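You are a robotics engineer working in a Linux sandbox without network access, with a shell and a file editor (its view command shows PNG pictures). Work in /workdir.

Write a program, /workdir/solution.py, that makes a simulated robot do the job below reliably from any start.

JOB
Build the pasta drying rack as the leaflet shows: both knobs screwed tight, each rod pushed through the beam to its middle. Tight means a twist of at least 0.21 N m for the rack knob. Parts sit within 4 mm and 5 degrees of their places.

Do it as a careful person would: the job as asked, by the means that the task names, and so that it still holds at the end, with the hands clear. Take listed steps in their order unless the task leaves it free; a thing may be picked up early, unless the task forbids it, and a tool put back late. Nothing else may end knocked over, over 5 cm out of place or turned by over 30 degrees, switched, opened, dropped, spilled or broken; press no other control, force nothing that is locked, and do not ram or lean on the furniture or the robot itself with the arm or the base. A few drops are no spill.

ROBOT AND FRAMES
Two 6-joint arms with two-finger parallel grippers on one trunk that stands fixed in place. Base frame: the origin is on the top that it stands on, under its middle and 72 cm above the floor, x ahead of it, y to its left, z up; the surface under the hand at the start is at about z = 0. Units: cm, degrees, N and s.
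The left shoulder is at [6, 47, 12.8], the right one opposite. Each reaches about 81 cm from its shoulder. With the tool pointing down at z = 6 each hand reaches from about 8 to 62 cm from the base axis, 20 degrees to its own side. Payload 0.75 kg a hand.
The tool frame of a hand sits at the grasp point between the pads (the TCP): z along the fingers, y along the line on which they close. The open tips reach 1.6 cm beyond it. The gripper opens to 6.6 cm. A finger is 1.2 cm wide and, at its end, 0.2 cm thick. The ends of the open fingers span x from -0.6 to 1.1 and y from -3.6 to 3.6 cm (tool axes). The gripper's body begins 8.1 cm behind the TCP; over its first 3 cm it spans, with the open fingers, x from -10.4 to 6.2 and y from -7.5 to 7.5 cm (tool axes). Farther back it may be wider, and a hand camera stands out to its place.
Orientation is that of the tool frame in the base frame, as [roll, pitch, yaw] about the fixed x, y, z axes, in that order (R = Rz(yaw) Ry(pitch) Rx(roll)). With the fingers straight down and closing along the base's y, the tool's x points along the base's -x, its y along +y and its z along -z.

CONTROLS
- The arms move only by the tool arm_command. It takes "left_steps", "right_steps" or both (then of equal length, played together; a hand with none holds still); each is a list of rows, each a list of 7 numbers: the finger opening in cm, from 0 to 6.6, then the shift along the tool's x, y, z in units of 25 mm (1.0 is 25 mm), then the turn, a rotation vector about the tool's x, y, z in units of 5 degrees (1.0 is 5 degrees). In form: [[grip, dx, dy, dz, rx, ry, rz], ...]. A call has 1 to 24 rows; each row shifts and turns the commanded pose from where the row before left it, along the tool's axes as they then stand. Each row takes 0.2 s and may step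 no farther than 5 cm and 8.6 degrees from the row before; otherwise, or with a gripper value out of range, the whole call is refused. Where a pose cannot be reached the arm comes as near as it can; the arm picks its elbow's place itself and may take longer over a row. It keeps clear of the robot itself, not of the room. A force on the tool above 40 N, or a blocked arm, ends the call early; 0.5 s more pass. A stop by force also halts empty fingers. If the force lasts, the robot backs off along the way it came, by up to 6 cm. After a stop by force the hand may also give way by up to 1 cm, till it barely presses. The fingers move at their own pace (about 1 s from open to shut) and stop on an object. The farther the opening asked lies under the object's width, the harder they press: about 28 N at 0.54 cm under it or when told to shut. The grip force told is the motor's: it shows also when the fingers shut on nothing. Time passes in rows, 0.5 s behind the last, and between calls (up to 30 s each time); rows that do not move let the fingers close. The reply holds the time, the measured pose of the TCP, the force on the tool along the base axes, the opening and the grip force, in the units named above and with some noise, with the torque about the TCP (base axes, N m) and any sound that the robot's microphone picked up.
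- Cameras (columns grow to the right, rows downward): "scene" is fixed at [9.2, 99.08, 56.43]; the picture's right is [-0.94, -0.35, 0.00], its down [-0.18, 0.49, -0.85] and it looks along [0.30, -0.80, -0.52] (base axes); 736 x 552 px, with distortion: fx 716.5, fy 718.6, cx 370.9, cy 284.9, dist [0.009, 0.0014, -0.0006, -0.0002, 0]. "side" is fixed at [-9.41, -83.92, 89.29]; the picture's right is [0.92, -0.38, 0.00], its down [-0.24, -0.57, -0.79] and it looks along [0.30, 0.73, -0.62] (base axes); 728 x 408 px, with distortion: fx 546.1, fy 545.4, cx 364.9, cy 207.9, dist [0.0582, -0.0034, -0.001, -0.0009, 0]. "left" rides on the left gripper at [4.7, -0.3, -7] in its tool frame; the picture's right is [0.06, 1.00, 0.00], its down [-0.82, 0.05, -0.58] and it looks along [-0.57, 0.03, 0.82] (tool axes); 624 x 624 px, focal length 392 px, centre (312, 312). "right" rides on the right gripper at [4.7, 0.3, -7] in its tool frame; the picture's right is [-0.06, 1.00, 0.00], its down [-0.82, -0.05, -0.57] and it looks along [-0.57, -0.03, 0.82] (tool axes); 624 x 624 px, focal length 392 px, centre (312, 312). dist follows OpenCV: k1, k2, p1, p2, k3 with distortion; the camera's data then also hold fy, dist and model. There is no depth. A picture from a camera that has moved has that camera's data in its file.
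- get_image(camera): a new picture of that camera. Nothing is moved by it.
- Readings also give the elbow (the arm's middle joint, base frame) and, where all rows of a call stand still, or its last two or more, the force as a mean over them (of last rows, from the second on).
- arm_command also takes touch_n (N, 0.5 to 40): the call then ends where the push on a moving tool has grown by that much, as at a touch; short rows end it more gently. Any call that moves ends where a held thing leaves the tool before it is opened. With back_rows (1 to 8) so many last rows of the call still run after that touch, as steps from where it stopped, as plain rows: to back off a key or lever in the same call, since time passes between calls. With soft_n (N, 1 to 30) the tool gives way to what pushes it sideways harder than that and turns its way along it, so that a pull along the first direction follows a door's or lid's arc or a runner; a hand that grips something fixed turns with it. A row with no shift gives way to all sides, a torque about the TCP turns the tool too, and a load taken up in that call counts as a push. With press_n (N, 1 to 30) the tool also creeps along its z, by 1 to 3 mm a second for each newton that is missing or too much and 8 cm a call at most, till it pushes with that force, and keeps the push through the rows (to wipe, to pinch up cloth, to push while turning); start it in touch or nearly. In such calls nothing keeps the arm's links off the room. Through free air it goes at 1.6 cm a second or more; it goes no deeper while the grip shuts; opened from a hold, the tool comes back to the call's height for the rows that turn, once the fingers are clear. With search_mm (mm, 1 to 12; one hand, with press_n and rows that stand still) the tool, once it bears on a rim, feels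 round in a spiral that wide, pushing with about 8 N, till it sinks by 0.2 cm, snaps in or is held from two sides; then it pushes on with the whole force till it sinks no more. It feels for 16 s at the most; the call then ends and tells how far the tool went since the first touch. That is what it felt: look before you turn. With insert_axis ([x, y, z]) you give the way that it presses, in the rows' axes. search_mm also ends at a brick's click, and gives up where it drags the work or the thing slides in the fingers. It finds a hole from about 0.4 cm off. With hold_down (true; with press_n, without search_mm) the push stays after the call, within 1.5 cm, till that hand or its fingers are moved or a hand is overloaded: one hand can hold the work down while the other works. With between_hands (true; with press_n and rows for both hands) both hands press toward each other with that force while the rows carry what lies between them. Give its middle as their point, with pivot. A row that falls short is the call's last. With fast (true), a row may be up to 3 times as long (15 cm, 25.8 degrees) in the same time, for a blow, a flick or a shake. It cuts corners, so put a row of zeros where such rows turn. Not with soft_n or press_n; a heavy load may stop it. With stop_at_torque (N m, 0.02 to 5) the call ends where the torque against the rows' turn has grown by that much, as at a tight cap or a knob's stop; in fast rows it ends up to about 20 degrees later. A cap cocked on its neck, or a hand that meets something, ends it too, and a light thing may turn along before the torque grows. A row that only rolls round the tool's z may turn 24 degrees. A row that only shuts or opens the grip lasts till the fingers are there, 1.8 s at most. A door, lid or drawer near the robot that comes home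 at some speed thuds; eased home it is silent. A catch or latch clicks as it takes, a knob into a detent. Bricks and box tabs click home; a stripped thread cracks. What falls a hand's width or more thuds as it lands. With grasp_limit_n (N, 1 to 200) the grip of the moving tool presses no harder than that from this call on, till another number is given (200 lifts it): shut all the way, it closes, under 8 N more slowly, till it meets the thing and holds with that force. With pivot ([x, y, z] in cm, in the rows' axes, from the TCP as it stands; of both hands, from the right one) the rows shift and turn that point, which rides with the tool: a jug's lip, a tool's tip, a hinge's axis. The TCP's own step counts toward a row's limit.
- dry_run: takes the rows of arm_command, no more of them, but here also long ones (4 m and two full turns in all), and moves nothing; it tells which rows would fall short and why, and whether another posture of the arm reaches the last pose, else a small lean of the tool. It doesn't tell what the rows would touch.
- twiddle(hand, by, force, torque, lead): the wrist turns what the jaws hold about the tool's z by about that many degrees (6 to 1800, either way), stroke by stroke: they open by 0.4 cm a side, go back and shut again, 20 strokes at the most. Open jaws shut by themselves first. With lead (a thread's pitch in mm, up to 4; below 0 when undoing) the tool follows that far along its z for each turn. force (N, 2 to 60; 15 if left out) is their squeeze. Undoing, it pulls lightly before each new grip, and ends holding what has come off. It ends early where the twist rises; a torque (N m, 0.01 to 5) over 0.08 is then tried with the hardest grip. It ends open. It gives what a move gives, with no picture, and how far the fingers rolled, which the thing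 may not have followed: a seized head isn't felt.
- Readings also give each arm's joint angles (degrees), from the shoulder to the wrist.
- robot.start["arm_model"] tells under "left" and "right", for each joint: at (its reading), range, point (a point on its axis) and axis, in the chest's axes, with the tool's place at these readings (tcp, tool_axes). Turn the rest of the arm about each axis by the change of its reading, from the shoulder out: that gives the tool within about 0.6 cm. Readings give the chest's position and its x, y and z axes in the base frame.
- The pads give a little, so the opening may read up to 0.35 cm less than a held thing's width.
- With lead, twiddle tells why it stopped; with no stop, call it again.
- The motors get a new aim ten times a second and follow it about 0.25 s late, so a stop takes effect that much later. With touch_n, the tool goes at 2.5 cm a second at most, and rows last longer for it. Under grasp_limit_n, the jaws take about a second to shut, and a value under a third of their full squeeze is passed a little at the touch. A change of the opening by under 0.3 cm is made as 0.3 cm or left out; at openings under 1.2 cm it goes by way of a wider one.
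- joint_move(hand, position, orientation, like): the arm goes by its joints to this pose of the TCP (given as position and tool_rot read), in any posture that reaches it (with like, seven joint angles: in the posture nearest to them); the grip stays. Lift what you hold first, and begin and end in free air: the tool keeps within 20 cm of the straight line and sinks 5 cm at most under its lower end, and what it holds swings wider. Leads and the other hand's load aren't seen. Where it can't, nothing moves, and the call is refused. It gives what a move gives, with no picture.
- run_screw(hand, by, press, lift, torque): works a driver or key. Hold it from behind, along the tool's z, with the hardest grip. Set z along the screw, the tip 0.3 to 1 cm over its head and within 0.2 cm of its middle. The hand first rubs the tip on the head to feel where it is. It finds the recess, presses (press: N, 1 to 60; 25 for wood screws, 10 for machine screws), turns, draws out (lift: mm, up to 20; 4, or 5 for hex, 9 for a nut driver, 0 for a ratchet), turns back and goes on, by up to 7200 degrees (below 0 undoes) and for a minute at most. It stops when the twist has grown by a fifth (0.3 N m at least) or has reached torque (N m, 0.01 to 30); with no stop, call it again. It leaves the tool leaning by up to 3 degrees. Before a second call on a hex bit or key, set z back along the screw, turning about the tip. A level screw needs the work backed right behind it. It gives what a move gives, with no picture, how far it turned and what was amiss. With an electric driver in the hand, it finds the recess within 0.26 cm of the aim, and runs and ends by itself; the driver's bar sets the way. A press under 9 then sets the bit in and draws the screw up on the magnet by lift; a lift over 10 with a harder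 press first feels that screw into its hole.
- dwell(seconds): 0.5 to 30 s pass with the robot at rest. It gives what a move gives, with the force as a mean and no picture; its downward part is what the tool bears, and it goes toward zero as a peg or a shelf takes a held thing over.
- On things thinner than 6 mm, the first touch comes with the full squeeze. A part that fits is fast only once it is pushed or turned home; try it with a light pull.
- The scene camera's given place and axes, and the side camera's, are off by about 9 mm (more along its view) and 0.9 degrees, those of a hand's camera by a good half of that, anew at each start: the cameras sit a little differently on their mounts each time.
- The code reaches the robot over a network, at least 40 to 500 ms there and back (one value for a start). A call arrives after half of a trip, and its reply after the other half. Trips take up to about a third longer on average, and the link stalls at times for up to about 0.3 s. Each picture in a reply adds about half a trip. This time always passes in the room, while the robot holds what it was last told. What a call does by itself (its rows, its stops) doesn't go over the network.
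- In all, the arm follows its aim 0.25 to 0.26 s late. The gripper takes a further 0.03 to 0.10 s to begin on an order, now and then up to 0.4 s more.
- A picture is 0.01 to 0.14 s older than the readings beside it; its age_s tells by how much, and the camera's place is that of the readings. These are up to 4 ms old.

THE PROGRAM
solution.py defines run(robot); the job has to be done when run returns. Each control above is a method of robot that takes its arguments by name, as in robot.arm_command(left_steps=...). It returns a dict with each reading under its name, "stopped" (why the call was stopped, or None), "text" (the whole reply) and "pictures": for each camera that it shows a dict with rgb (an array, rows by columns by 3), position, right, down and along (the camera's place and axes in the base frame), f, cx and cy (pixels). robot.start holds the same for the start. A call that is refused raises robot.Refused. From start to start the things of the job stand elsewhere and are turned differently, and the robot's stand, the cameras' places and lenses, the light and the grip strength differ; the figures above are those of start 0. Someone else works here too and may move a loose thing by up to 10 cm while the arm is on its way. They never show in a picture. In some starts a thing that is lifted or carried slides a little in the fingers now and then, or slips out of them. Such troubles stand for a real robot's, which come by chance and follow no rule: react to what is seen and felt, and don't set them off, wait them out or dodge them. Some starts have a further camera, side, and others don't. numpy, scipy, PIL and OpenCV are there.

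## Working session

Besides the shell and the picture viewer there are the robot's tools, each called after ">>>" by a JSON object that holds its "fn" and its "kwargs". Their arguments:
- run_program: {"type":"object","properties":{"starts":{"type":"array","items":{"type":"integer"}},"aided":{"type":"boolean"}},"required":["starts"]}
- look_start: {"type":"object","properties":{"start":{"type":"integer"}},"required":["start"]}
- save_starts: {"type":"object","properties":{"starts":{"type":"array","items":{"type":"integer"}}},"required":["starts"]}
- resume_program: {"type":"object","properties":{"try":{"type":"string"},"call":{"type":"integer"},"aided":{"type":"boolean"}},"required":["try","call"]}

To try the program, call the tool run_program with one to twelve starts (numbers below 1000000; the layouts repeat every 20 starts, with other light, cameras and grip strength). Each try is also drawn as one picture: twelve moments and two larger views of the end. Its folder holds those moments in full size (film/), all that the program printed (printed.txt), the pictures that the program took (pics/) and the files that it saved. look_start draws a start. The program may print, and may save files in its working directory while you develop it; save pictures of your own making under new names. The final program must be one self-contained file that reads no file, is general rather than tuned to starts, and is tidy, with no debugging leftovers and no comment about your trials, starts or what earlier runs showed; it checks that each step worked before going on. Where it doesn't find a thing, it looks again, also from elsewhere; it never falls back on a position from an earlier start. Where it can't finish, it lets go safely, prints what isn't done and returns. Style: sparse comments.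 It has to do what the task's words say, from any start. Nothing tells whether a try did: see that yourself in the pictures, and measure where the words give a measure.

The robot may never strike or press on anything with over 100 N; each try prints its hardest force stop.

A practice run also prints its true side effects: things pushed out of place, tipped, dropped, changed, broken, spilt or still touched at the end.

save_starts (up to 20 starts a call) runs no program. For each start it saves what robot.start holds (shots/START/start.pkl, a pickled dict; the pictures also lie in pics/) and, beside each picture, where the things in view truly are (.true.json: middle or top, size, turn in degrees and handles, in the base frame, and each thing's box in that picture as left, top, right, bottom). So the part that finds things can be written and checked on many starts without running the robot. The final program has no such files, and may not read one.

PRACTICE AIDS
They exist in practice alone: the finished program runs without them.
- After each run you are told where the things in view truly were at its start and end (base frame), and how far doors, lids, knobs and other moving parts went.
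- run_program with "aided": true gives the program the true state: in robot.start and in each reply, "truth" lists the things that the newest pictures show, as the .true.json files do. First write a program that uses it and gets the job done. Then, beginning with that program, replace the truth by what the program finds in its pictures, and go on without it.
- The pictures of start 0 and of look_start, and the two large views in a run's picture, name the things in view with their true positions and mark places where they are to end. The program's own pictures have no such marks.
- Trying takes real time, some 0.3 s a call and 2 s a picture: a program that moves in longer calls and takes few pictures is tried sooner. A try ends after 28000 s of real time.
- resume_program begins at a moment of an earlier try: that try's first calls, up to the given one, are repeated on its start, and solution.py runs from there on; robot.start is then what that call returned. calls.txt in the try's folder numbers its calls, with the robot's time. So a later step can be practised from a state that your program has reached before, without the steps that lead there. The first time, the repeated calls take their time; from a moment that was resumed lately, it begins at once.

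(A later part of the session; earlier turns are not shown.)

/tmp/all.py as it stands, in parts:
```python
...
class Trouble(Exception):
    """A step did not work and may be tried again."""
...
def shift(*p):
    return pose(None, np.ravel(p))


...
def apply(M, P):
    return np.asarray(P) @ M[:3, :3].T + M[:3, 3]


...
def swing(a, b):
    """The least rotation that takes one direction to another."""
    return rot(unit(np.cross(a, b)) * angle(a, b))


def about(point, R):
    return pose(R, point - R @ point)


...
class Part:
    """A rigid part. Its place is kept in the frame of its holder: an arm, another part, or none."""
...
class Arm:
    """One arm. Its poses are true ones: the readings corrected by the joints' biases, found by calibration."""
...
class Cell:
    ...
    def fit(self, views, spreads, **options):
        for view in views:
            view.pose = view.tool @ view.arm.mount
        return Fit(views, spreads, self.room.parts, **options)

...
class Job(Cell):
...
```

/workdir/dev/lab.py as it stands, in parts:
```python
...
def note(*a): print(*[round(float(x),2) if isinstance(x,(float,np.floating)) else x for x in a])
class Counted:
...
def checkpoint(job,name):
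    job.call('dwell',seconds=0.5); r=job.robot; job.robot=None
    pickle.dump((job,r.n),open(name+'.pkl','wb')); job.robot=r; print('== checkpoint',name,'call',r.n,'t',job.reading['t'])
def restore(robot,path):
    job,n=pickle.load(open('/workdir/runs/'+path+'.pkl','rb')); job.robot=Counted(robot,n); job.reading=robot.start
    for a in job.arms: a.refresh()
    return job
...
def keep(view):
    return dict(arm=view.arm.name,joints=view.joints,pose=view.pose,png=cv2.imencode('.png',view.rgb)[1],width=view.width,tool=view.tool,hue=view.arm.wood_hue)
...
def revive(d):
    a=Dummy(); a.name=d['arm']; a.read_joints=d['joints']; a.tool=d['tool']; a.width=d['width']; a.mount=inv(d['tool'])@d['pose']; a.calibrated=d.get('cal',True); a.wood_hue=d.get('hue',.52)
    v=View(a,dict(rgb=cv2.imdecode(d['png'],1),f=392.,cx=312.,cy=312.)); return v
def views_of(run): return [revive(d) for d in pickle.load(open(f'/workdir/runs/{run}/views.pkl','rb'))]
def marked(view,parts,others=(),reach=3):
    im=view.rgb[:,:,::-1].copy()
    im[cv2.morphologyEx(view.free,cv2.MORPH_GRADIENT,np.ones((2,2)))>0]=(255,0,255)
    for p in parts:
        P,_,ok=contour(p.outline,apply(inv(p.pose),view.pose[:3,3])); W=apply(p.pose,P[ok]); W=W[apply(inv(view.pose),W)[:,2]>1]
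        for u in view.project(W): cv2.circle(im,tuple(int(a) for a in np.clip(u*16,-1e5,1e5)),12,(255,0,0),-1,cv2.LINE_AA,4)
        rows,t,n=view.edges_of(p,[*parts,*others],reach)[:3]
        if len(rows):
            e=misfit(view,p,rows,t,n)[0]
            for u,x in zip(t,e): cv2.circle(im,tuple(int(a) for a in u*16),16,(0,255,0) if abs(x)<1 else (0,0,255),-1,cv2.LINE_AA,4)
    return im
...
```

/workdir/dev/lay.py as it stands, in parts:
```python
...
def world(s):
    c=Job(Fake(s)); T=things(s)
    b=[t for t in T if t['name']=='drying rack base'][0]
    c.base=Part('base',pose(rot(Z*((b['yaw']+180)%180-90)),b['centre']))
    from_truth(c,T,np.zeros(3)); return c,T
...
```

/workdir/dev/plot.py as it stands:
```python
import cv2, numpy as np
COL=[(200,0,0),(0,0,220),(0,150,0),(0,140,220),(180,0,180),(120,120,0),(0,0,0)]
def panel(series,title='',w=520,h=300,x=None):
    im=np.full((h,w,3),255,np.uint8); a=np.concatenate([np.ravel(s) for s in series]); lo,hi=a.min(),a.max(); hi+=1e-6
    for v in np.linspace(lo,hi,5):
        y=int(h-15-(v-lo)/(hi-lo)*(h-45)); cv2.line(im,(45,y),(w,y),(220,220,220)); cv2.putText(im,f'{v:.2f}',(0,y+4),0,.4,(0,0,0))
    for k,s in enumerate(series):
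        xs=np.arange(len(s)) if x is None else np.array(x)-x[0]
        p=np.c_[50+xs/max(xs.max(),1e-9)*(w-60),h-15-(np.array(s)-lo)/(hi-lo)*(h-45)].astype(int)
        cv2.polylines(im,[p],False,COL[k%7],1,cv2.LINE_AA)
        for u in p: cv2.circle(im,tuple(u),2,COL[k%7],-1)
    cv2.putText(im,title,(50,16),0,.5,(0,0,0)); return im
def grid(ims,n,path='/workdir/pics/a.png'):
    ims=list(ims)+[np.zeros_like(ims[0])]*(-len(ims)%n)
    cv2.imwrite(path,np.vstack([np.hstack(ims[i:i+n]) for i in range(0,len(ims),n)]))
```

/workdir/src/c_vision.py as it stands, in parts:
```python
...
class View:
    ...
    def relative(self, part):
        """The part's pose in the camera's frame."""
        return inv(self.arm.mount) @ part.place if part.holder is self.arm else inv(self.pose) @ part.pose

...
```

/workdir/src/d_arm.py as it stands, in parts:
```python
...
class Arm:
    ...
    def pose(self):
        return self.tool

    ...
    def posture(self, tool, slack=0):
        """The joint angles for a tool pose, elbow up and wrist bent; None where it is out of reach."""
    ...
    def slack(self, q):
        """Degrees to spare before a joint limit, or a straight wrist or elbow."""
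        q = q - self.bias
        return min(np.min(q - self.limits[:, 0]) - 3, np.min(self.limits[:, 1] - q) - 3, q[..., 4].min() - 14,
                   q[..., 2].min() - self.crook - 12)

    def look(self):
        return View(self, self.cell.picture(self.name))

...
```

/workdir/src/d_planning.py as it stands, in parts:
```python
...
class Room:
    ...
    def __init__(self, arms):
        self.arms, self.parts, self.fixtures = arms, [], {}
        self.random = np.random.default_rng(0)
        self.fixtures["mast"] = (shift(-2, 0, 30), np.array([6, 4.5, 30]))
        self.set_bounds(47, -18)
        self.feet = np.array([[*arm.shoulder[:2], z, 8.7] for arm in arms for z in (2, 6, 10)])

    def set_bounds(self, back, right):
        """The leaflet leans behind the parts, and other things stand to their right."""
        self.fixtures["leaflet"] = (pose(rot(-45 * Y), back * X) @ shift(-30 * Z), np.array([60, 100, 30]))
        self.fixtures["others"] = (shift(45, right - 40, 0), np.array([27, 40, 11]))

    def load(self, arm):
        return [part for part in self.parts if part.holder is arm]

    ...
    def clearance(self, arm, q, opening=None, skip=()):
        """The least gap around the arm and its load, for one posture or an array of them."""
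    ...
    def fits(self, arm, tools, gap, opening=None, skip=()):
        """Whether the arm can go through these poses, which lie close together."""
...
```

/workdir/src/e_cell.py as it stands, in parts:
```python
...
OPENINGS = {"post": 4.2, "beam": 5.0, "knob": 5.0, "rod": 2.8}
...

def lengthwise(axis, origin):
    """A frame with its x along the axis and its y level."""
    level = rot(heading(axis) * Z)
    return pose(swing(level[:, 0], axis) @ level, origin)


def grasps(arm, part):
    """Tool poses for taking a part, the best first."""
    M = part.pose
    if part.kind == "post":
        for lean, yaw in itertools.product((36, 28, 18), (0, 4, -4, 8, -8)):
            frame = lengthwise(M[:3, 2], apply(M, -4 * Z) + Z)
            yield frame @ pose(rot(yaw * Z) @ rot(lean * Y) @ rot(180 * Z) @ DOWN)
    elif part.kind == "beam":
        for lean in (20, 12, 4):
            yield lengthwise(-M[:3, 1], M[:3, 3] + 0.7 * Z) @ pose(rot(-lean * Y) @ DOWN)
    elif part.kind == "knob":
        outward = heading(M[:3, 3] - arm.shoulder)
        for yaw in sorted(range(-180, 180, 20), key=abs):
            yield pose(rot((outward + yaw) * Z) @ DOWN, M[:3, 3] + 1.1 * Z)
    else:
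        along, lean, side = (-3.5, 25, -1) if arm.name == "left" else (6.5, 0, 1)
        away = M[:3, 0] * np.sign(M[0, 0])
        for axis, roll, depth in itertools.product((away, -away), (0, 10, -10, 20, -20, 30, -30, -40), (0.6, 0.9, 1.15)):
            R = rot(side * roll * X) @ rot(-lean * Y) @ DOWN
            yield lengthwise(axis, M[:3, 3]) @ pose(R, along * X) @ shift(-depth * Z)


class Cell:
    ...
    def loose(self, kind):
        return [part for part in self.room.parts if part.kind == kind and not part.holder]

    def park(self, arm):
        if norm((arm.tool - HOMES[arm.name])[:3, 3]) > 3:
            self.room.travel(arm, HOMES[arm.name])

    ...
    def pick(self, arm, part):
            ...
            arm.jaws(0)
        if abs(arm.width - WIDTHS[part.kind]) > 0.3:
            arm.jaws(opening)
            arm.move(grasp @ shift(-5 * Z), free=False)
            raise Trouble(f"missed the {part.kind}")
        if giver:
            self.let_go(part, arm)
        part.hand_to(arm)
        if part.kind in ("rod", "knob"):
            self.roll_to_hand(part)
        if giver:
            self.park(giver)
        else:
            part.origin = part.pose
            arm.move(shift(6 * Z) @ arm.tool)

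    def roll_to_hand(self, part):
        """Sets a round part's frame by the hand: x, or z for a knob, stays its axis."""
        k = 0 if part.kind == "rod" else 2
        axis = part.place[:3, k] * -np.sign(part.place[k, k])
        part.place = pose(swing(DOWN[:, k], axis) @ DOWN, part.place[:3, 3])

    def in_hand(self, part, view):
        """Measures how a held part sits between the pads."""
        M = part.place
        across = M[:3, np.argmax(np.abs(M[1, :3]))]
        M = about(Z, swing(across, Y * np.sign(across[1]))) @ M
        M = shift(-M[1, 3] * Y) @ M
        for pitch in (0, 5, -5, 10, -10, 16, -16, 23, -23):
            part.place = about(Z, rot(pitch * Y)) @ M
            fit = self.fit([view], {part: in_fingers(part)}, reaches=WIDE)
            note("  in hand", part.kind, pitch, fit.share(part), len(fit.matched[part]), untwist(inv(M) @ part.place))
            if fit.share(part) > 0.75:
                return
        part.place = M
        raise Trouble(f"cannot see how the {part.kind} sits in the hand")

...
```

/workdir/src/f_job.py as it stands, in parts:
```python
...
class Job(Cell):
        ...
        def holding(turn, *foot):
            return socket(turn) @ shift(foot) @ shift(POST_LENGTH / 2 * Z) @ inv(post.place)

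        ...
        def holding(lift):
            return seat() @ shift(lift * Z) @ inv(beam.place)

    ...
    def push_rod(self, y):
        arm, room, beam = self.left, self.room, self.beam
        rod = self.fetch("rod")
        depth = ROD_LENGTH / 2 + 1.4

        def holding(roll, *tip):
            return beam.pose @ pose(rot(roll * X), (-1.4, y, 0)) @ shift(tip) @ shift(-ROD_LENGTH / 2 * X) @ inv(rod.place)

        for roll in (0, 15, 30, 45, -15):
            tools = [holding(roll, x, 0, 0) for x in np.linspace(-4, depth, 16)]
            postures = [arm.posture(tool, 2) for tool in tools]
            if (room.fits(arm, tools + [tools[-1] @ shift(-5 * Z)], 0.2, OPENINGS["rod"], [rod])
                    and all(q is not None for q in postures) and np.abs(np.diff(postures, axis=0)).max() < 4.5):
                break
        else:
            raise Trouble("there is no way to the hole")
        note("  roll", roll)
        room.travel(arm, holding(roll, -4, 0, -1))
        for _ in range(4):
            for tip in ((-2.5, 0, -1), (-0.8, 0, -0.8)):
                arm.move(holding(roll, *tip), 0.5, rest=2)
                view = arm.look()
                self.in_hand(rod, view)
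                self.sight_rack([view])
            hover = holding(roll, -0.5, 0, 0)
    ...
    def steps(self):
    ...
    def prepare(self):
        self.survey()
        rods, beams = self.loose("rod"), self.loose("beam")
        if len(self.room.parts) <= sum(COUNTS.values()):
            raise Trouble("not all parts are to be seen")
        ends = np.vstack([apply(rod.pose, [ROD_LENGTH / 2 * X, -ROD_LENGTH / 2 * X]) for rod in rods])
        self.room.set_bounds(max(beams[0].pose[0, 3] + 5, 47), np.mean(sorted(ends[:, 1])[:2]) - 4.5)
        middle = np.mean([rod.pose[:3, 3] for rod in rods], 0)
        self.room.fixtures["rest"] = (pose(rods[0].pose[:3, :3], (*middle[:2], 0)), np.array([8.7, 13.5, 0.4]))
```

```bash
cd /workdir; cat > dev/t24.py <<'E'
import sys,time; sys.path.insert(0,'/workdir/dev')
from lay import *
for s in (0,3,4,8,14):
    c,T=world(s); L=c.left
    for p in c.posts:
        out=[]
        for g in list(grasps(L,p))[::5]:
            way=[g@shift(-b*Z) for b in (5,3,1.5,0)]+[shift(6*Z)@g]
            qs=[L.posture(t,-99) for t in way]
            out.append('None' if any(q is None for q in qs) else '%s sl%.0f cl%.1f'%(qs[3].round(),min(L.slack(q) for q in qs),c.room.clearance(L,np.array(qs),4.2,[p]).min()))
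        print(s,p.pose[:3,3],out)
print(L.limits)
c,T=world(2); L=c.left; post=c.posts[0]; g=next(grasps(L,post)); place=inv(g)@post.pose
for turn in (-90,0,90,180):
    print(turn,[ (lambda q:None if q is None else (q.round(),round(L.slack(q))))(L.posture(c.base.pose@pose(rot(turn*Z),(0,-14,1.3))@shift(f)@shift(11*Z)@inv(place),-99)) for f in ((-6,-5,4),(-6,5,4),(2.2,0,2.5),(0,0,-1.4))])
E
python dev/t24.py
```

```text
0 [37.55 54.1   1.1 ] ['[   7.   22.  110.   14.   82. -162.] sl10 cl0.4', '[   8.   17.  114.   13.   74. -160.] sl12 cl0.4', '[  11.   11.  120.   10.   65. -156.] sl16 cl0.4']
0 [33.25 44.6   1.1 ] ['[ -5.  17. 119.  -1.  80. 179.] sl-7 cl0.4', '[ -5.  11. 124.  -1.  73. 179.] sl-7 cl0.4', '[ -5.   4. 130.  -1.  63. 179.] sl-7 cl0.4']
3 [36.27 44.11  1.1 ] ['[  -6.   21.  112.    2.   83. -178.] sl-6 cl0.4', '[  -6.   15.  117.    1.   75. -178.] sl-6 cl0.4', '[  -6.    9.  124.    1.   65. -177.] sl-5 cl0.4']
3 [26.46 32.96  1.1 ] ['[-25.  11. 129. -19.  73. 159.] sl13 cl0.4', '[-27.   6. 132. -17.  67. 156.] sl16 cl0.4', '[-31.  -0. 137. -13.  59. 150.] sl22 cl0.4']
4 [39.05 44.    1.1 ] ['[ -5.  25. 105.  -1.  86. 179.] sl-7 cl0.4', '[ -5.  20. 111.  -1.  78. 179.] sl-7 cl0.4', '[ -5.  13. 118.  -1.  67. 178.] sl-6 cl0.4']
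4 [31.76 33.23  1.1 ] ['[-21.  18. 117. -15.  78. 161.] sl11 cl0.4', '[-23.  13. 122. -14.  71. 159.] sl13 cl0.4', '[-26.   7. 127. -10.  62. 155.] sl17 cl0.4']
8 [42.15 49.17  1.1 ] ['[   3.   29.   97.    1.   89. -178.] sl-6 cl-0.3', '[   3.   24.  103.    1.   81. -178.] sl-6 cl-0.1', '[   3.   18.  110.    1.   70. -178.] sl-6 cl-0.0']
8 [30.35 44.83  1.1 ] ['[ -3.  13. 126.  -3.  77. 176.] sl-4 cl0.4', '[ -4.   7. 131.  -3.  70. 176.] sl-4 cl0.4', '[ -5.  -0. 136.  -2.  62. 175.] sl-3 cl0.4']
14 [25.25 54.7   1.1 ] ['[  17.    7.  135.    8.   74. -171.] sl1 cl0.4', '[  18.    1.  139.    8.   67. -170.] sl2 cl0.4', '[  20.   -6.  144.    6.   60. -167.] sl5 cl0.4']
14 [31.05 48.67  1.1 ] ['[   3.   13.  125.    1.   78. -179.] sl-7 cl0.4', '[   3.    8.  129.    1.   71. -178.] sl-6 cl0.4', '[   4.    1.  135.    1.   62. -178.] sl-6 cl0.4']
[[-175.  175.]
 [-104.   70.]
 [   2.  178.]
 [-175.  175.]
 [-105.  126.]
 [-175.  175.]]
-90 [(array([-50.,   9., 114., -72.,  36., -82.]), 22), (array([-40.,  21.,  95., -64.,  46., -86.]), 32), (array([-53.,  25.,  91., -65.,  36., -93.]), 22), (array([-51.,  27.,  98., -75.,  35., -79.]), 21)]
0 [(array([-87.,  43.,  58.,  55.,  78.,  85.]), 24), (array([-86.,  23.,  92.,  59.,  69.,  73.]), 44), (array([-77.,  36.,  72.,  58.,  66.,  84.]), 31), (array([-80.,  38.,  77.,  60.,  64.,  76.]), 29)]
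90 [None, None, None, None]
180 [None, None, None, None]
```

```bash
cd /workdir; cat > dev/t24.py <<'E'
import sys,time; sys.path.insert(0,'/workdir/dev')
from lay import *
c,T=world(0); L=c.left; p=c.posts[1]; M=p.pose
for yaw,roll in ((0,0),(8,0),(0,8),(8,8),(-8,8)):
    print(yaw,roll,L.posture(lengthwise(M[:3,2],apply(M,-4*Z)+Z)@pose(rot(yaw*Z)@rot(roll*X)@rot(36*Y)@rot(180*Z)@DOWN),-99))
c,T=world(2); L=c.left; post=c.posts[0]; g=next(grasps(L,post)); place=inv(g)@post.pose; c.room.set_bounds(47,-18)
c.right.joints=c.right.posture(HOMES['right'])
qs=np.array([L.posture(c.base.pose@pose(rot(-90*Z),(0,-14,1.3))@shift(f)@shift(11*Z)@inv(place),-99) for f in ((-6,-5,4),(-6,5,4),(2.2,0,2.5),(0,0,-1.4))])
print(c.room.clearance(L,qs,2.1,[post]),c.room.clearance(L,qs,2.1,[post,c.right]),qs)
c,T=world(1); L=c.left; rod=c.rods[0]; g=next(grasps(L,rod)); rod.place=inv(g)@rod.pose; c.roll_to_hand(rod)
for y in HOLE_YS[::-1][:4]:
  for roll in (0,15,30,45,60):
    qs=[L.posture(c.base.pose@shift(0,0,22.6)@pose(rot(roll*X),(-1.4,y,0))@shift(x-12,0,0)@inv(rod.place),-99) for x in np.linspace(-4,13.4,16)]
    print(round(y,1),roll,qs[0].round(),qs[-1].round(),round(L.slack(np.array(qs))),np.abs(np.diff(qs,axis=0)).max().round(1))
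E
python dev/t24.py
```

```text
0 0 [ -4.56  16.57 119.47  -0.93  79.96 178.9 ]
8 0 [ -1.89  16.4  119.75  -4.11  79.68 175.15]
0 8 [ -8.22  16.97 119.21   3.41  80.46 170.5 ]
8 8 [ -5.52  17.09 119.01   0.2   80.65 166.78]
-8 8 [-10.92  16.65 119.77   6.62  79.91 174.18]
[8.08 8.08 6.58 2.68] [8.08 8.08 6.58 2.68] [[-50.09   8.62 114.14 -72.31  36.08 -82.03]
 [-40.48  20.95  95.47 -64.35  46.19 -86.26]
 [-52.74  25.4   91.36 -64.8   36.13 -92.94]
 [-50.82  26.51  98.12 -75.    34.97 -79.23]]
10.8 0 [-10. -69. 132.   3.  92.  -7.] [ -2. -34. 121.   0.  68.  -0.] 31 4.4
10.8 15 [-82. -61. 133.  30. 115. -65.] [-17. -32. 121.  21.  71. -15.] 8 12.3
10.8 30 [-87. -53. 134.  33. 121. -66.] [-29. -29. 123.  38.  78. -26.] 2 6.9
10.8 45 [-88. -44. 137.  35. 126. -65.] [-38. -24. 125.  50.  85. -33.] -3 4.9
10.8 60 [-89. -36. 140.  37. 129. -63.] [-44. -18. 128.  60.  93. -37.] -6 4.0
7.2 0 [-79. -63. 132.  25. 104. -69.] [-14. -33. 120.   5.  68. -12.] 19 15.4
7.2 15 [-86. -54. 131.  29. 112. -72.] [-27. -30. 120.  24.  74. -25.] 11 7.5
7.2 30 [-88. -45. 131.  31. 118. -71.] [-38. -25. 120.  38.  82. -33.] 5 5.0
7.2 45 [-89. -36. 133.  33. 123. -68.] [-45. -20. 121.  49.  90. -38.] 0 3.9
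7.2 60 [-89. -28. 135.  35. 127. -66.] [-49. -14. 123.  58.  97. -40.] -4 3.3
3.6 0 [-85. -56. 130.  25. 101. -77.] [-24. -31. 119.  10.  69. -24.] 22 8.7
3.6 15 [-88. -46. 128.  28. 109. -76.] [-36. -26. 117.  26.  76. -34.] 14 5.4
3.6 30 [-89. -37. 128.  29. 115. -74.] [-44. -21. 116.  38.  85. -39.] 8 4.0
3.6 45 [-90. -28. 128.  32. 121. -71.] [-50. -15. 117.  48.  93. -42.] 2 3.2
3.6 60 [-90. -20. 129.  34. 125. -68.] [-54.  -8. 118.  56. 101. -42.] -2 2.8
0.0 0 [-87. -49. 128.  25.  97. -81.] [-33. -28. 117.  13.  70. -33.] 26 6.0
0.0 15 [-89. -39. 125.  27. 106. -79.] [-43. -22. 114.  28.  79. -41.] 17 4.2
0.0 30 [-89. -30. 123.  29. 113. -76.] [-50. -16. 112.  38.  88. -44.] 10 3.3
0.0 45 [-90. -21. 122.  31. 119. -72.] [-55.  -9. 112.  47.  97. -45.] 4 2.7
0.0 60 [-90. -13. 123.  33. 125. -68.] [-58.  -3. 112.  54. 104. -44.] -2 2.4
```

```bash
cd /workdir; python - <<'E'
s=open('src/e_cell.py').read()
s=s.replace('''        for lean, yaw in itertools.product((36, 28, 18), (0, 4, -4, 8, -8)):
            frame = lengthwise(M[:3, 2], apply(M, -4 * Z) + Z)
            yield frame @ pose(rot(yaw * Z) @ rot(lean * Y) @ rot(180 * Z) @ DOWN)
''','''        for lean, skew in itertools.product((36, 28, 18), (0, 4, -4, 7, -7, 10, -10)):
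            frame = lengthwise(M[:3, 2], apply(M, -4 * Z) + Z * (1 + abs(skew) / 50))
            yield frame @ pose(rot(skew / 2 * Z) @ rot(skew * X) @ rot(lean * Y) @ rot(180 * Z) @ DOWN)
''')
s=s.replace("(-3.5, 25, -1) if","(-3.5, 12, -1) if")
old=s[s.index("    def roll_to_hand(self"):s.index("        for pitch in (0, 5, -5")]
new='''    def in_hand(self, part, view):
        """Measures how a held part sits between the pads."""
        M = part.place = squared(part)
'''
s=s.replace(old,new)
s=s.replace('''        if part.kind in ("rod", "knob"):
            self.roll_to_hand(part)
''','''        part.place = squared(part)
''')
s=s.replace('''def lengthwise(axis, origin):''','''def squared(part):
    """A held part's place once the pads have centred it and lie flat on it."""
    M = part.place
    if part.kind in ("rod", "knob"):
        k = 0 if part.kind == "rod" else 2
        M = pose(swing(DOWN[:, k], M[:3, k] * -np.sign(M[k, k])) @ DOWN, M[:3, 3])
    across = M[:3, np.argmax(np.abs(M[1, :3]))]
    M = about(Z, swing(across, Y * np.sign(across[1]))) @ M
    return shift(-M[1, 3] * Y) @ M


def lengthwise(axis, origin):''')
open('src/e_cell.py','w').write(s)

s=open('src/d_planning.py').read()
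s=s.replace("self.set_bounds(47, -18)","self.set_bounds(47, 100, -18)")
s=s.replace("def set_bounds(self, back, right):","def set_bounds(self, back, left, right):")
s=s.replace("(pose(rot(-45 * Y), back * X) @ shift(-30 * Z), np.array([60, 100, 30]))","(pose(rot(-45 * Y), (back, left - 100, 0)) @ shift(-30 * Z), np.array([60, 100, 30]))")
open('src/d_planning.py','w').write(s)

s=open('src/f_job.py').read()
old=s[s.index("        for roll in (0, 15, 30, 45, -15):"):s.index('        note("  roll"')]
new='''        rolls = []
        for roll in range(-20, 51, 10):
            tools = [holding(roll, x, 0, 0) for x in np.linspace(-4, depth, 16)]
            if room.fits(arm, tools + [tools[-1] @ shift(-5 * Z)], 0.2, OPENINGS["rod"], [rod]):
                joint_speed = np.abs(np.diff([arm.posture(tool) for tool in tools], axis=0)).max()
                rolls.append((joint_speed + abs(roll) / 10, roll))
        if not rolls:
            raise Trouble("there is no way to the hole")
        roll = min(rolls)[1]
'''
s=s.replace(old,new).replace('note("  roll", roll)','note("  roll", roll, min(rolls)[0] - abs(roll) / 10)')
s=s.replace('''        self.room.set_bounds(max(beams[0].pose[0, 3] + 5, 47), np.mean(sorted(ends[:, 1])[:2]) - 4.5)
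''','''        back = max(beams[0].pose[0, 3] + 5, 47)
        studs = [apply(post.pose, (POST_LENGTH / 2 + STUD_LENGTH) * Z) for post in self.loose("post")]
        left = min([100] + [stud[1] - 3 for stud in studs if stud[0] > back + 2])
        self.room.set_bounds(back, left, np.mean(sorted(ends[:, 1])[:2]) - 4.5)
''')
open('src/f_job.py','w').write(s)
E
python dev/mock.py
```

```text
0 5s slack 2 s[0. 4. 0.] 4.6 -90 r10 4.3 r0 4.3 r0 3.5 r0 2.9 H [26  0 14] r0 2.5 H [26  0 14] r0 2.2 H [26  0 14] r0 2.0
1 6s slack 5 r0 2.3 r0 5.1 r0 5.5 r0 4.7 r0 3.9 r0 3.3 r0 2.9
2 6s slack 0 s[ 0.  14.5  0. ] 3.4 -90 r10 4.6 r0 4.6 H [26  0 14] r0 3.8 H [26  0 14] r0 3.2 H [26  0 14] r0 2.7 H [26  0 14] r0 2.4 H [26  0 14] r0 2.1
3 7s slack 0 s[ 0. 15.  0.] 1.5 -90 r-20 2.4 r0 4.5 H [26  0 14] r0 3.8 H [26  0 14] r0 3.2 H [26  0 14] r0 2.8 H [26  0 14] r0 2.4 H [26  0 14] r0 2.2
4 6s slack 0 s[ 0.  13.5  0. ] 2.1 -90 r-20 2.4 r0 4.5 H [26  0 14] r0 3.8 H [26  0 14] r0 3.2 H [26  0 14] r0 2.8 H [26  0 14] r0 2.4 H [26  0 14] r0 2.2
5 8s slack 1 s[0. 6. 0.] 4.2 -90 r10 4.6 r0 4.6 r0 3.7 H [26  0 14] r0 3.1 H [26  0 14] r0 2.7 H [26  0 14] r0 2.3 H [26  0 14] r0 2.1
6 6s slack 1 s[0. 3. 0.] 3.5 -90 r10 4.6 r0 4.6 r0 3.7 r0 3.1 H [26  0 14] r0 2.7 H [26  0 14] r0 2.3 H [26 -1 14] r0 2.1
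7 6s slack 1 s[ 0. 11.  0.] 2.0 -90 r0 5.0 r0 3.9 r0 3.2 H [26  0 14] r0 2.7 H [26  0 14] r0 2.4 H [26  0 14] r0 2.1 H [26  0 14] r0 1.9
8 4s slack 1 s[0.  2.5 0. ] 1.9 -90 r10 4.5 r0 4.5 r0 3.6 r0 3.0 r0 2.6 H [26  0 14] r0 2.3 H [26  0 14] r0 2.0
9 7s slack 1 s[0. 9. 0.] 3.2 -90 r10 4.3 r0 4.3 H [26  0 14] r0 3.5 H [26  0 14] r0 2.9 H [26  0 14] r0 2.5 H [26  0 14] r0 2.2 H [26  0 14] r0 2.0
10 8s slack 1 s[0.  9.5 0. ] 2.1 -90 r0 4.8 r0 3.8 r0 3.2 H [26  0 14] r0 2.7 H [26  0 14] r0 2.4 H [26  0 14] r0 2.1 H [26  0 14] r0 1.9
11 7s slack 2 s[ 0. 12.  0.] 4.3 -90 r10 4.2 r0 4.1 r0 3.4 H [26  0 14] r0 2.8 H [26  0 14] r0 2.5 H [26  0 14] r0 2.2 H [26  0 14] r0 1.9
12 8s slack 1 s[0. 3. 0.] 2.3 -90 r10 4.2 r0 4.2 r0 3.4 r0 2.9 H [26  0 14] r0 2.5 H [26  0 14] r0 2.2 H [26  0 14] r0 2.0
13 7s slack 1 s[ 0.  11.5  0. ] 2.6 -90 r10 4.6 r0 4.6 H [26  0 14] r0 3.8 H [26  0 14] r0 3.1 H [26  0 14] r0 2.7 H [26  0 14] r0 2.4 H [26  0 14] r0 2.1
14 5s slack 1 s[0.  6.5 0. ] 1.6 -90 r10 4.7 r0 4.7 r0 3.8 r0 3.2 H [26  0 14] r0 2.7 H [26  0 14] r0 2.4 H [26  0 14] r0 2.1
15 6s slack 1 s[0. 6. 0.] 6.6 -90 r0 4.7 r0 3.8 r0 3.1 H [26  0 14] r0 2.7 H [26  0 14] r0 2.3 H [26  0 14] r0 2.1 H [26  0 14] r0 1.9
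16 5s slack -0 s[ 0.  13.5  0. ] 2.2 -90 r10 4.6 r0 4.5 H [26  0 14] r0 3.7 H [26  0 14] r0 3.1 H [26  0 14] r0 2.7 H [26  0 14] r0 2.3 H [26  0 14] r0 2.1
17 6s slack 1 s[0.  9.5 0. ] 3.5 -90 r10 4.5 r0 4.4 r0 3.6 H [26  0 14] r0 3.0 H [26  0 14] r0 2.6 H [26  0 14] r0 2.3 H [26  0 14] r0 2.0
18 6s slack 3 r-20 2.4 r10 4.4 r0 4.3 r0 3.6 r0 3.0 r0 2.6 r0 2.3
19 8s slack 2 s[ 0.  12.5  0. ] 4.5 -90 r0 4.9 r0 3.9 H [26  0 14] r0 3.2 H [26  0 14] r0 2.7 H [26  0 14] r0 2.4 H [26  0 14] r0 2.1 H [26  0 14] r0 1.9
```

```bash
cd /workdir; cat >> dev/lab.py <<'E'
LOG={'views':[],'fits':[],'c':None}
def note(*a): print('f%d'%len(LOG['fits']),*[round(float(x),2) if isinstance(x,(float,np.floating)) else x for x in a])
def hook(c):
    LOG['c']=c; look=Arm.look; fit=Cell.fit
    def logged(a):
        v=look(a); v.index=len(LOG['views']); d=keep(v); d['call']=c.robot.n; d['truth']=c.robot.last.get('truth'); d['mount']=a.mount; LOG['views'].append(d); return v
    def fitted(s,views,spreads,**k):
        f=fit(s,views,spreads,**k); ps=list(dict.fromkeys([p for p in spreads if isinstance(p,Part)]+s.room.parts))
        LOG['fits'].append([(v.index,[(p.kind,v.relative(p),p in spreads or p.holder in spreads) for p in ps]) for v in views]); return f
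    Arm.look=logged; Cell.fit=fitted
def unhook():
    pickle.dump(LOG['views'],open('views.pkl','wb')); pickle.dump(LOG['fits'],open('fits.pkl','wb'))
def seen(c,*names):
    T=LOG['views'][-1]['truth'] or []
    out=[(t['name'].split()[-1],t['centre'],t['yaw'],t['tilt']) for t in T if t['centre'][2]>5 and t['centre'][1]>-15 and 'leaflet' not in t['name'] or 'rack base' in t['name']]
    if out: print('   truth',*['%s%s y%d t%d'%o for o in out])
E
cat > dev/f.py <<'E'
# usage: f.py RUN NCOLS SCALE fit[:view] | vN ...
import sys; sys.path.insert(0,'/workdir/dev')
from lab import *
from plot import grid
run=glob.glob('/workdir/runs/'+sys.argv[1]+'*')[0]; D=pickle.load(open(run+'/views.pkl','rb')); F=pickle.load(open(run+'/fits.pkl','rb')); ims=[]; sc=float(sys.argv[3])
for a in sys.argv[4:]:
    if a[0]=='v': items=[(int(a[1:]),[])]
    else:
        n,_,k=a.partition(':'); items=F[int(n)-1]; items=[items[int(k)]] if k else items
    for i,ps in items:
        v=revive(D[i]); parts=[Part(k,v.pose@M) for k,M,_ in ps]
        im=marked(v,[p for p,x in zip(parts,ps) if x[2]],parts)
        im=cv2.resize(im,None,fx=sc,fy=sc,interpolation=cv2.INTER_AREA); cv2.putText(im,'%s v%d c%d %s'%(a,i,D[i]['call'],D[i]['arm']),(4,14),0,.5,(255,255,0),1,cv2.LINE_AA); ims.append(im)
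grid(ims,int(sys.argv[2]))
E
sed -i 's/rows,t,n=view.edges_of(p,\[\*parts,\*others\],reach)/rows,t,n=view.edges_of(p,list(dict.fromkeys([*parts,*others])),reach)/' dev/lab.py
cat > solution.py <<'E'
import sys,time; sys.path.insert(0,'/workdir/dev')
from lab import *
def run(robot):
    t0=time.time(); c=Job(Counted(robot)); hook(c)
    try:
        for k,(name,step) in enumerate(c.steps()):
            print('##',name); step(); seen(c); checkpoint(c,f'c{k}')
        for a in c.arms: c.park(a)
    except Trouble as e: print('TROUBLE',e)
    finally: unhook(); print(time.time()-t0,time.process_time())
E
```

```text
(no output)
```

>>> {"fn": "run_program", "kwargs": {"starts": [0], "aided": true}}

```text
start 0: the program ran to its end; ended at 1022 s after 507 calls; force stops 0; side effects: none; picture: runs/034_start0/film.png
truly, at the start (base frame, cm): drying rack base middle [34.4, 22.9, 1.3], turned -83.0 degrees; drilled beam middle [48.3, 23.4, 1.4], turned -91.0 degrees; rack post middle [39.4, 53.5, 1.1], turned -108.0 degrees; rack post middle [35.2, 44.5, 1.1], turned -93.0 degrees; drying rod middle [36.2, -1.1, 1.7], turned -94.0 degrees; drying rod middle [35.2, -5.0, 1.7], turned -94.0 degrees; drying rod middle [35.4, -9.1, 1.7], turned -94.0 degrees; drying rod middle [35.5, -13.1, 1.7], turned -94.0 degrees; drying rod middle [34.5, -17.0, 1.7], turned -94.0 degrees; drying rod middle [34.4, -21.0, 1.7], turned -94.0 degrees; drying rod middle [33.5, -25.0, 1.7], turned -94.0 degrees; rack knob middle [17.8, 19.3, 1.2], turned 52.0 degrees; rack knob middle [14.2, 33.3, 1.2], turned 30.0 degrees; rod rest middle [35.0, -13.1, 1.0], turned -94.0 degrees; press barrel middle [32.0, -34.5, 4.8], turned -90.0 degrees; bronze pasta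 die middle [23.5, -34.0, 0.8], turned 0.0 degrees
truly, at the end (base frame, cm): drying rack base middle [33.6, 27.6, 1.3], turned -83.0 degrees; drilled beam middle [33.8, 27.7, 23.9], turned -83.0 degrees; rack post middle [35.4, 13.8, 13.5], turned -173.0 degrees; rack post middle [32.1, 41.5, 13.5], turned -174.0 degrees; drying rod middle [32.3, 38.4, 23.9], turned -83.0 degrees; drying rod middle [32.8, 34.9, 23.9], turned -83.0 degrees; drying rod middle [33.4, 31.3, 23.9], turned -83.0 degrees; drying rod middle [35.5, -13.0, 1.7], turned -94.0 degrees; drying rod middle [34.5, -16.9, 1.7], turned -95.0 degrees; drying rod middle [34.3, -20.9, 1.7], turned -95.0 degrees; drying rod middle [33.5, -24.9, 1.7], turned -95.0 degrees; rack knob middle [32.2, 41.5, 26.5], turned -124.0 degrees; rack knob middle [35.6, 13.8, 26.5], turned 157.0 degrees; rod rest middle [35.0, -12.9, 1.0], turned -95.0 degrees; press barrel middle [32.0, -34.5, 4.8], turned -90.0 degrees; bronze pasta die middle [23.5, -34.0, 0.8], turned 0.0 degrees
8   beam 0.76 35 [-0.03  0.08  0.01  0.   -0.01  0.02]
f89   in hand rod 0 0.95 89 [-0.03 -0.04  0.01  0.07 -0.03 -0.44]
f90   rack 1.0 50 [-0.04 -0.   -0.01 -0.   -0.    0.  ]
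f91   beam 0.77 24 [-0.   -0.   -0.    0.    0.   -0.03]
f95   gives [15.    0.03 15.    0.2   3.    1.57  1.    2.2 ]
   truth base[33.6, 27.6, 1.3] y-83 t0 beam[33.6, 27.7, 23.9] y-83 t0 post[35.3, 13.7, 13.5] y-174 t0 post[31.9, 41.5, 13.5] y-174 t0 rod[21.0, 37.1, 24.0] y-83 t1 knob[32.0, 41.5, 26.5] y-124 t0 knob[35.4, 13.7, 26.5] y157 t0
== checkpoint c8 call 423 t 860.5
## rod 2
f96   locate rod 1.0 123 [-0.12  0.07 -0.01]
f97   locate rod 0.99 115 [ 0.06  0.01 -0.  ]
f97   grasp off [ 0.06  0.05 -0.15 -0.05  0.1   0.14]
f97   roll 0 4.27
f98   in hand rod 0 1.0 94 [-0.02 -0.04  0.04  0.07 -0.07 -0.47]
f99   rack 1.0 83 [ 0.01  0.07  0.05  0.    0.02 -0.02]
f100   beam 0.68 34 [ 0.18  0.04 -0.01 -0.    0.18 -0.09]
f101   in hand rod 0 1.0 94 [ 0.07 -0.04 -0.    0.07  0.04 -0.45]
f102   rack 0.99 125 [0.02 0.01 0.04 0.07 0.02 0.09]
f103   beam 0.75 24 [ 0.19 -0.02 -0.01 -0.01  0.15 -0.07]
f107   gives [17.    0.03 18.    0.04  2.    1.52  0.    2.24]
   truth base[33.6, 27.6, 1.3] y-83 t0 beam[33.8, 27.7, 23.9] y-83 t1 post[35.4, 13.8, 13.5] y-174 t1 post[32.1, 41.5, 13.5] y-174 t1 rod[32.3, 38.4, 23.9] y-83 t5 rod[21.9, 33.5, 24.0] y-83 t11 knob[32.2, 41.5, 26.5] y-124 t1 knob[35.6, 13.8, 26.5] y157 t1
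== checkpoint c9 call 462 t 939.1
## rod 3
f108   locate rod 1.0 105 [-0.06  0.13 -0.01]
f109   locate rod 0.97 111 [-0.01  0.05 -0.  ]
f109   grasp off [-0.02  0.04 -0.02  0.09 -0.32  0.06]
f109   roll 0 3.47
f110   in hand rod 0 1.0 93 [-0.08 -0.03  0.02  0.05  0.25 -0.31]
f111   rack 1.0 93 [-0.05 -0.03  0.04  0.02  0.01 -0.11]
f112   beam 0.71 30 [ 0.19  0.07 -0.   -0.    0.17 -0.05]
f113   in hand rod 0 0.98 92 [-0.03 -0.03  0.    0.05 -0.03 -0.32]
f114   rack 1.0 128 [0.03 0.02 0.04 0.02 0.01 0.07]
f115   beam 0.76 28 [ 0.19  0.06 -0.01 -0.    0.15 -0.05]
f119   gives [14.    0.02  1.    0.64  2.    1.48  1.    2.18]
   truth base[33.6, 27.6, 1.3] y-83 t0 beam[33.8, 27.7, 23.9] y-83 t1 post[35.4, 13.8, 13.5] y-174 t1 post[32.0, 41.5, 13.5] y-174 t1 rod[32.3, 38.4, 23.9] y-83 t7 rod[32.8, 34.9, 23.9] y-83 t11 rod[22.2, 29.9, 24.0] y-83 t6 knob[32.2, 41.5, 26.5] y-124 t1 knob[35.5, 13.8, 26.5] y157 t1
== checkpoint c10 call 500 t 1009.5
## rod 4
f120   locate rod 0.99 141 [-0.11  0.11 -0.04]
TROUBLE the left arm did not get to [ 31. -11.   7.]
955.5864670276642 33.03546163
```

```bash
cd /workdir; stat -c '%y %n' runs/033*/views.pkl runs/034*/views.pkl runs/033_start1/solution.py; sed -n '1,/## rod 2/p' runs/034_start0/printed.txt | cut -c1-230 | grep -v found; tail -5 runs/034_start0/calls.txt | cut -c1-300
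```

```text
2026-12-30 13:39:09.911562942 +0000 runs/033_start1/views.pkl
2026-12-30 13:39:03.863562687 +0000 runs/033_start13/views.pkl
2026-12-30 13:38:56.811562389 +0000 runs/033_start14/views.pkl
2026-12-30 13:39:24.359563551 +0000 runs/033_start4/views.pkl
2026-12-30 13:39:09.555562927 +0000 runs/033_start6/views.pkl
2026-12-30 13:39:33.079563919 +0000 runs/033_start9/views.pkl
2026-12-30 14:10:48.143643006 +0000 runs/034_start0/views.pkl
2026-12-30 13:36:35.930793707 +0000 runs/033_start1/solution.py
## calibration
f0 left [1.3 1.6 1.1 0.7 1.8 1.1 0.6 1.4] [-0.    0.11  0.04  1.35 -2.42 -2.55] 0.45
f0   no sight right
f0 right [1.3 1.6 1.1 0.7 1.7 1.1 0.7 1.4 0.4 1.4 1.3 0.9 0.9 1.1] [ 0.22  0.03  0.17 -1.51 -1.01 -0.68] 0.43
   truth base[34.4, 22.9, 1.3] y-83 t0
== checkpoint c0 call 63 t 171.1
## finding the parts
   truth base[34.4, 22.9, 1.3] y-83 t0
== checkpoint c1 call 106 t 259.3
## the right post
f50   locate post 1.0 117 [ 0.02 -0.03 -0.01]
f51   locate post 1.0 77 [-0.05  0.07 -0.03]
f51   grasp off [ 0.02 -0.   -0.01 -0.06 -0.    0.4 ]
f52   in hand post 0 0.98 53 [ 0.01  0.02 -0.08 -0.16 -0.18  0.07]
f53   in hand post 0 1.0 53 [ 0.01  0.02 -0.02 -0.15 -0.01  0.08]
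f54   in hand post 0 0.96 50 [-0.    0.02  0.02 -0.14  0.01  0.07]
f55   rack 1.0 130 [-0.02 -0.02  0.04 -0.01  0.02  0.02]
f55   foot [ 0.01  0.02 -0.96]
   truth base[34.4, 22.9, 1.3] y-83 t0 post[36.4, 6.9, 18.2] y-172 t1
== checkpoint c2 call 139 t 314.2
## the left post
f56   locate post 1.0 110 [ 0.02 -0.03 -0.02]
f57   locate post 1.0 75 [-0.09  0.05 -0.01]
f57   grasp off [ 0.02 -0.06 -0.06 -0.05  0.06 -0.32]
f58   in hand post 0 0.88 37 [ 0.3   0.05  0.23 -0.88  2.51  0.43]
f59   in hand post 0 1.0 43 [-0.57  0.02 -0.36 -0.78 -3.54  0.36]
f60   in hand post 0 0.94 44 [-0.01  0.01 -0.15 -0.65 -0.2   0.34]
f61   rack 1.0 132 [ 0.04  0.02  0.   -0.01 -0.   -0.04]
f61   foot [ 0.04  0.04 -1.03]
   truth base[34.4, 22.9, 1.3] y-82 t0 post[36.2, 9.0, 13.5] y-173 t0 post[33.0, 34.2, 18.4] y-173 t1
== checkpoint c3 call 169 t 364.5
## bringing the base within reach
f61   slide [0.  4.5 0. ] 4.4 -90
f62   rack 0.98 125 [ 0.02  0.    0.01 -0.03  0.03  0.  ]
f63   rack 0.93 148 [ 0.2  -0.08 -0.07 -0.02  0.05  0.52]
   truth base[33.7, 27.6, 1.3] y-83 t0 post[35.4, 13.7, 13.5] y-173 t0 post[31.9, 41.5, 13.5] y-173 t0
== checkpoint c4 call 182 t 387.4
## the beam
f64   rack 0.98 377 [-0.   -0.03 -0.01  0.03  0.01  0.05]
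f65   post 0.92 [ 0.03 -0.01  0.01  0.    0.06  0.26] [0.04 0.03 0.08 0.09 0.18 0.91]
f66   post 0.88 [ 0.    0.02 -0.    0.01  0.02 -0.39] [0.06 0.03 0.09 0.11 0.31 1.02]
f67   locate beam 1.0 158 [-0.   -0.03 -0.01]
f68   locate beam 1.0 122 [-0.03 -0.08 -0.03]
f68   grasp off [-0.19 -0.05 -0.1  -0.69 -0.14  0.26]
f69   watch 0.93 0.9 [-0.01  0.19 -0.26 -0.85 -0.03  0.06] [0.01 0.02 0.01 0.06 0.24 0.04]
f70   watch 0.88 0.91 [-0.    0.01  0.   -0.04  0.09 -0.01] [0.01 0.02 0.01 0.06 0.24 0.03]
f71   watch 0.92 0.91 [-0.    0.02  0.    0.03  0.03  0.01] [0.01 0.03 0.01 0.07 0.26 0.04]
f71   beam off [-0.06  0.01  2.63 -0.04 -0.02 -0.32]
f72   rack 1.0 99 [ 0.01 -0.11  0.    0.03  0.13 -0.06]
f73   beam 0.92 317 [ 0.02  0.06 -0.    0.02  0.12 -0.02]
   truth base[33.7, 27.6, 1.3] y-83 t0 beam[33.7, 27.6, 23.9] y-83 t0 post[35.4, 13.7, 13.5] y-173 t0 post[31.9, 41.5, 13.5] y-173 t0
== checkpoint c5 call 221 t 453.9
## the right knob
f74   locate knob 1.0 48 [-0.01  0.05  0.01]
f75   locate knob 0.98 48 [-0.05  0.05  0.01]
f75   grasp off [-0.08  0.14  0.    0.23  0.23 -0.49]
f76   in hand knob 0 1.0 32 [ 0.01 -0.01 -0.07  0.    0.74  0.  ]
f77   rack 1.0 250 [-0.01  0.09 -0.03 -0.01  0.14  0.04]
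f78   beam 0.93 189 [-0.01  0.04  0.01  0.06  0.14 -0.12]
f78   knob at [ -0.   -13.96   3.2 ]
STOPPED arm_command stopped in row 20 (left hand): the torque grew by the amount asked; the commanded pose is now the measured one
STOPPED arm_command stopped in row 1 (left hand): the held thing left the tool; the commanded pose is now the measured one
f78   stroke 6 [-0.   -0.02 -0.06 -0.   -0.01 -0.01] [0.   0.22 0.27 0.35 0.32 0.33 0.21 0.09 0.12 0.18 0.21 0.07 0.05 0.11 0.07 0.02 0.12 0.06 0.02 0.03 0.   0.04 0.03 0.02 0.01]
   truth base[33.7, 27.6, 1.3] y-83 t0 beam[33.7, 27.6, 23.9] y-83 t0 post[35.4, 13.7, 13.5] y-173 t0 post[31.9, 41.5, 13.5] y-173 t0 knob[35.5, 13.6, 30.0] y178 t1
== checkpoint c6 call 310 t 627.5
## the left knob
f79   locate knob 1.0 48 [-0.04  0.03  0.01]
f80   locate knob 1.0 48 [-0.03  0.05  0.01]
f80   grasp off [ 0.01  0.03  0.13  0.11  0.32 -0.16]
f81   in hand knob 0 1.0 33 [-0.02 -0.01 -0.08 -0.    1.12  0.  ]
f82   rack 1.0 55 [ 0.   -0.02 -0.04 -0.   -0.02 -0.2 ]
f83   beam 0.94 64 [ 0.01 -0.    0.01  0.    0.2   0.09]
f83   knob at [-0.02 13.96  3.11]
STOPPED arm_command stopped in row 18 (left hand): the torque grew by the amount asked; the commanded pose is now the measured one
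f83   stroke 6 [-0.05 -0.03 -0.03 -0.03 -0.04  0.01] [0.   0.15 0.18 0.18 0.22 0.27 0.28 0.34 0.4 ]
   truth base[33.6, 27.6, 1.3] y-83 t0 beam[33.6, 27.6, 23.9] y-83 t0 post[35.3, 13.7, 13.5] y-173 t0 post[31.9, 41.5, 13.5] y-173 t0 knob[32.1, 41.5, 29.9] y-114 t1 knob[35.3, 13.7, 26.5] y157 t0
== checkpoint c7 call 386 t 791.6
## rod 1
f84   locate rod 1.0 120 [-0.02 -0.   -0.01]
f85   locate rod 1.0 116 [-0.04  0.07 -0.01]
f85   grasp off [-0.14  0.04 -0.11  0.01 -0.05 -0.36]
f85   roll 10 4.27
f86   in hand rod 0 0.95 89 [-0.04 -0.04  0.05  0.07  0.04 -0.45]
f87   rack 1.0 52 [ 0.04  0.02  0.01 -0.   -0.   -0.12]
f88   beam 0.76 35 [-0.03  0.08  0.01  0.   -0.01  0.02]
f89   in hand rod 0 0.95 89 [-0.03 -0.04  0.01  0.07 -0.03 -0.44]
f90   rack 1.0 50 [-0.04 -0.   -0.01 -0.   -0.    0.  ]
f91   beam 0.77 24 [-0.   -0.   -0.    0.    0.   -0.03]
f95   gives [15.    0.03 15.    0.2   3.    1.57  1.    2.2 ]
   truth base[33.6, 27.6, 1.3] y-83 t0 beam[33.6, 27.7, 23.9] y-83 t0 post[35.3, 13.7, 13.5] y-174 t0 post[31.9, 41.5, 13.5] y-174 t0 rod[21.0, 37.1, 24.0] y-83 t1 knob[32.0, 41.5, 26.5] y-124 t0 knob[35.4, 13.7, 26.5] y157 t0
== checkpoint c8 call 423 t 860.5
## rod 2
503 1017.5 s arm_command
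504 1018.7 s dwell
505 1018.9 s get_image
506 1020.7 s arm_command
507 1021.6 s arm_command
```

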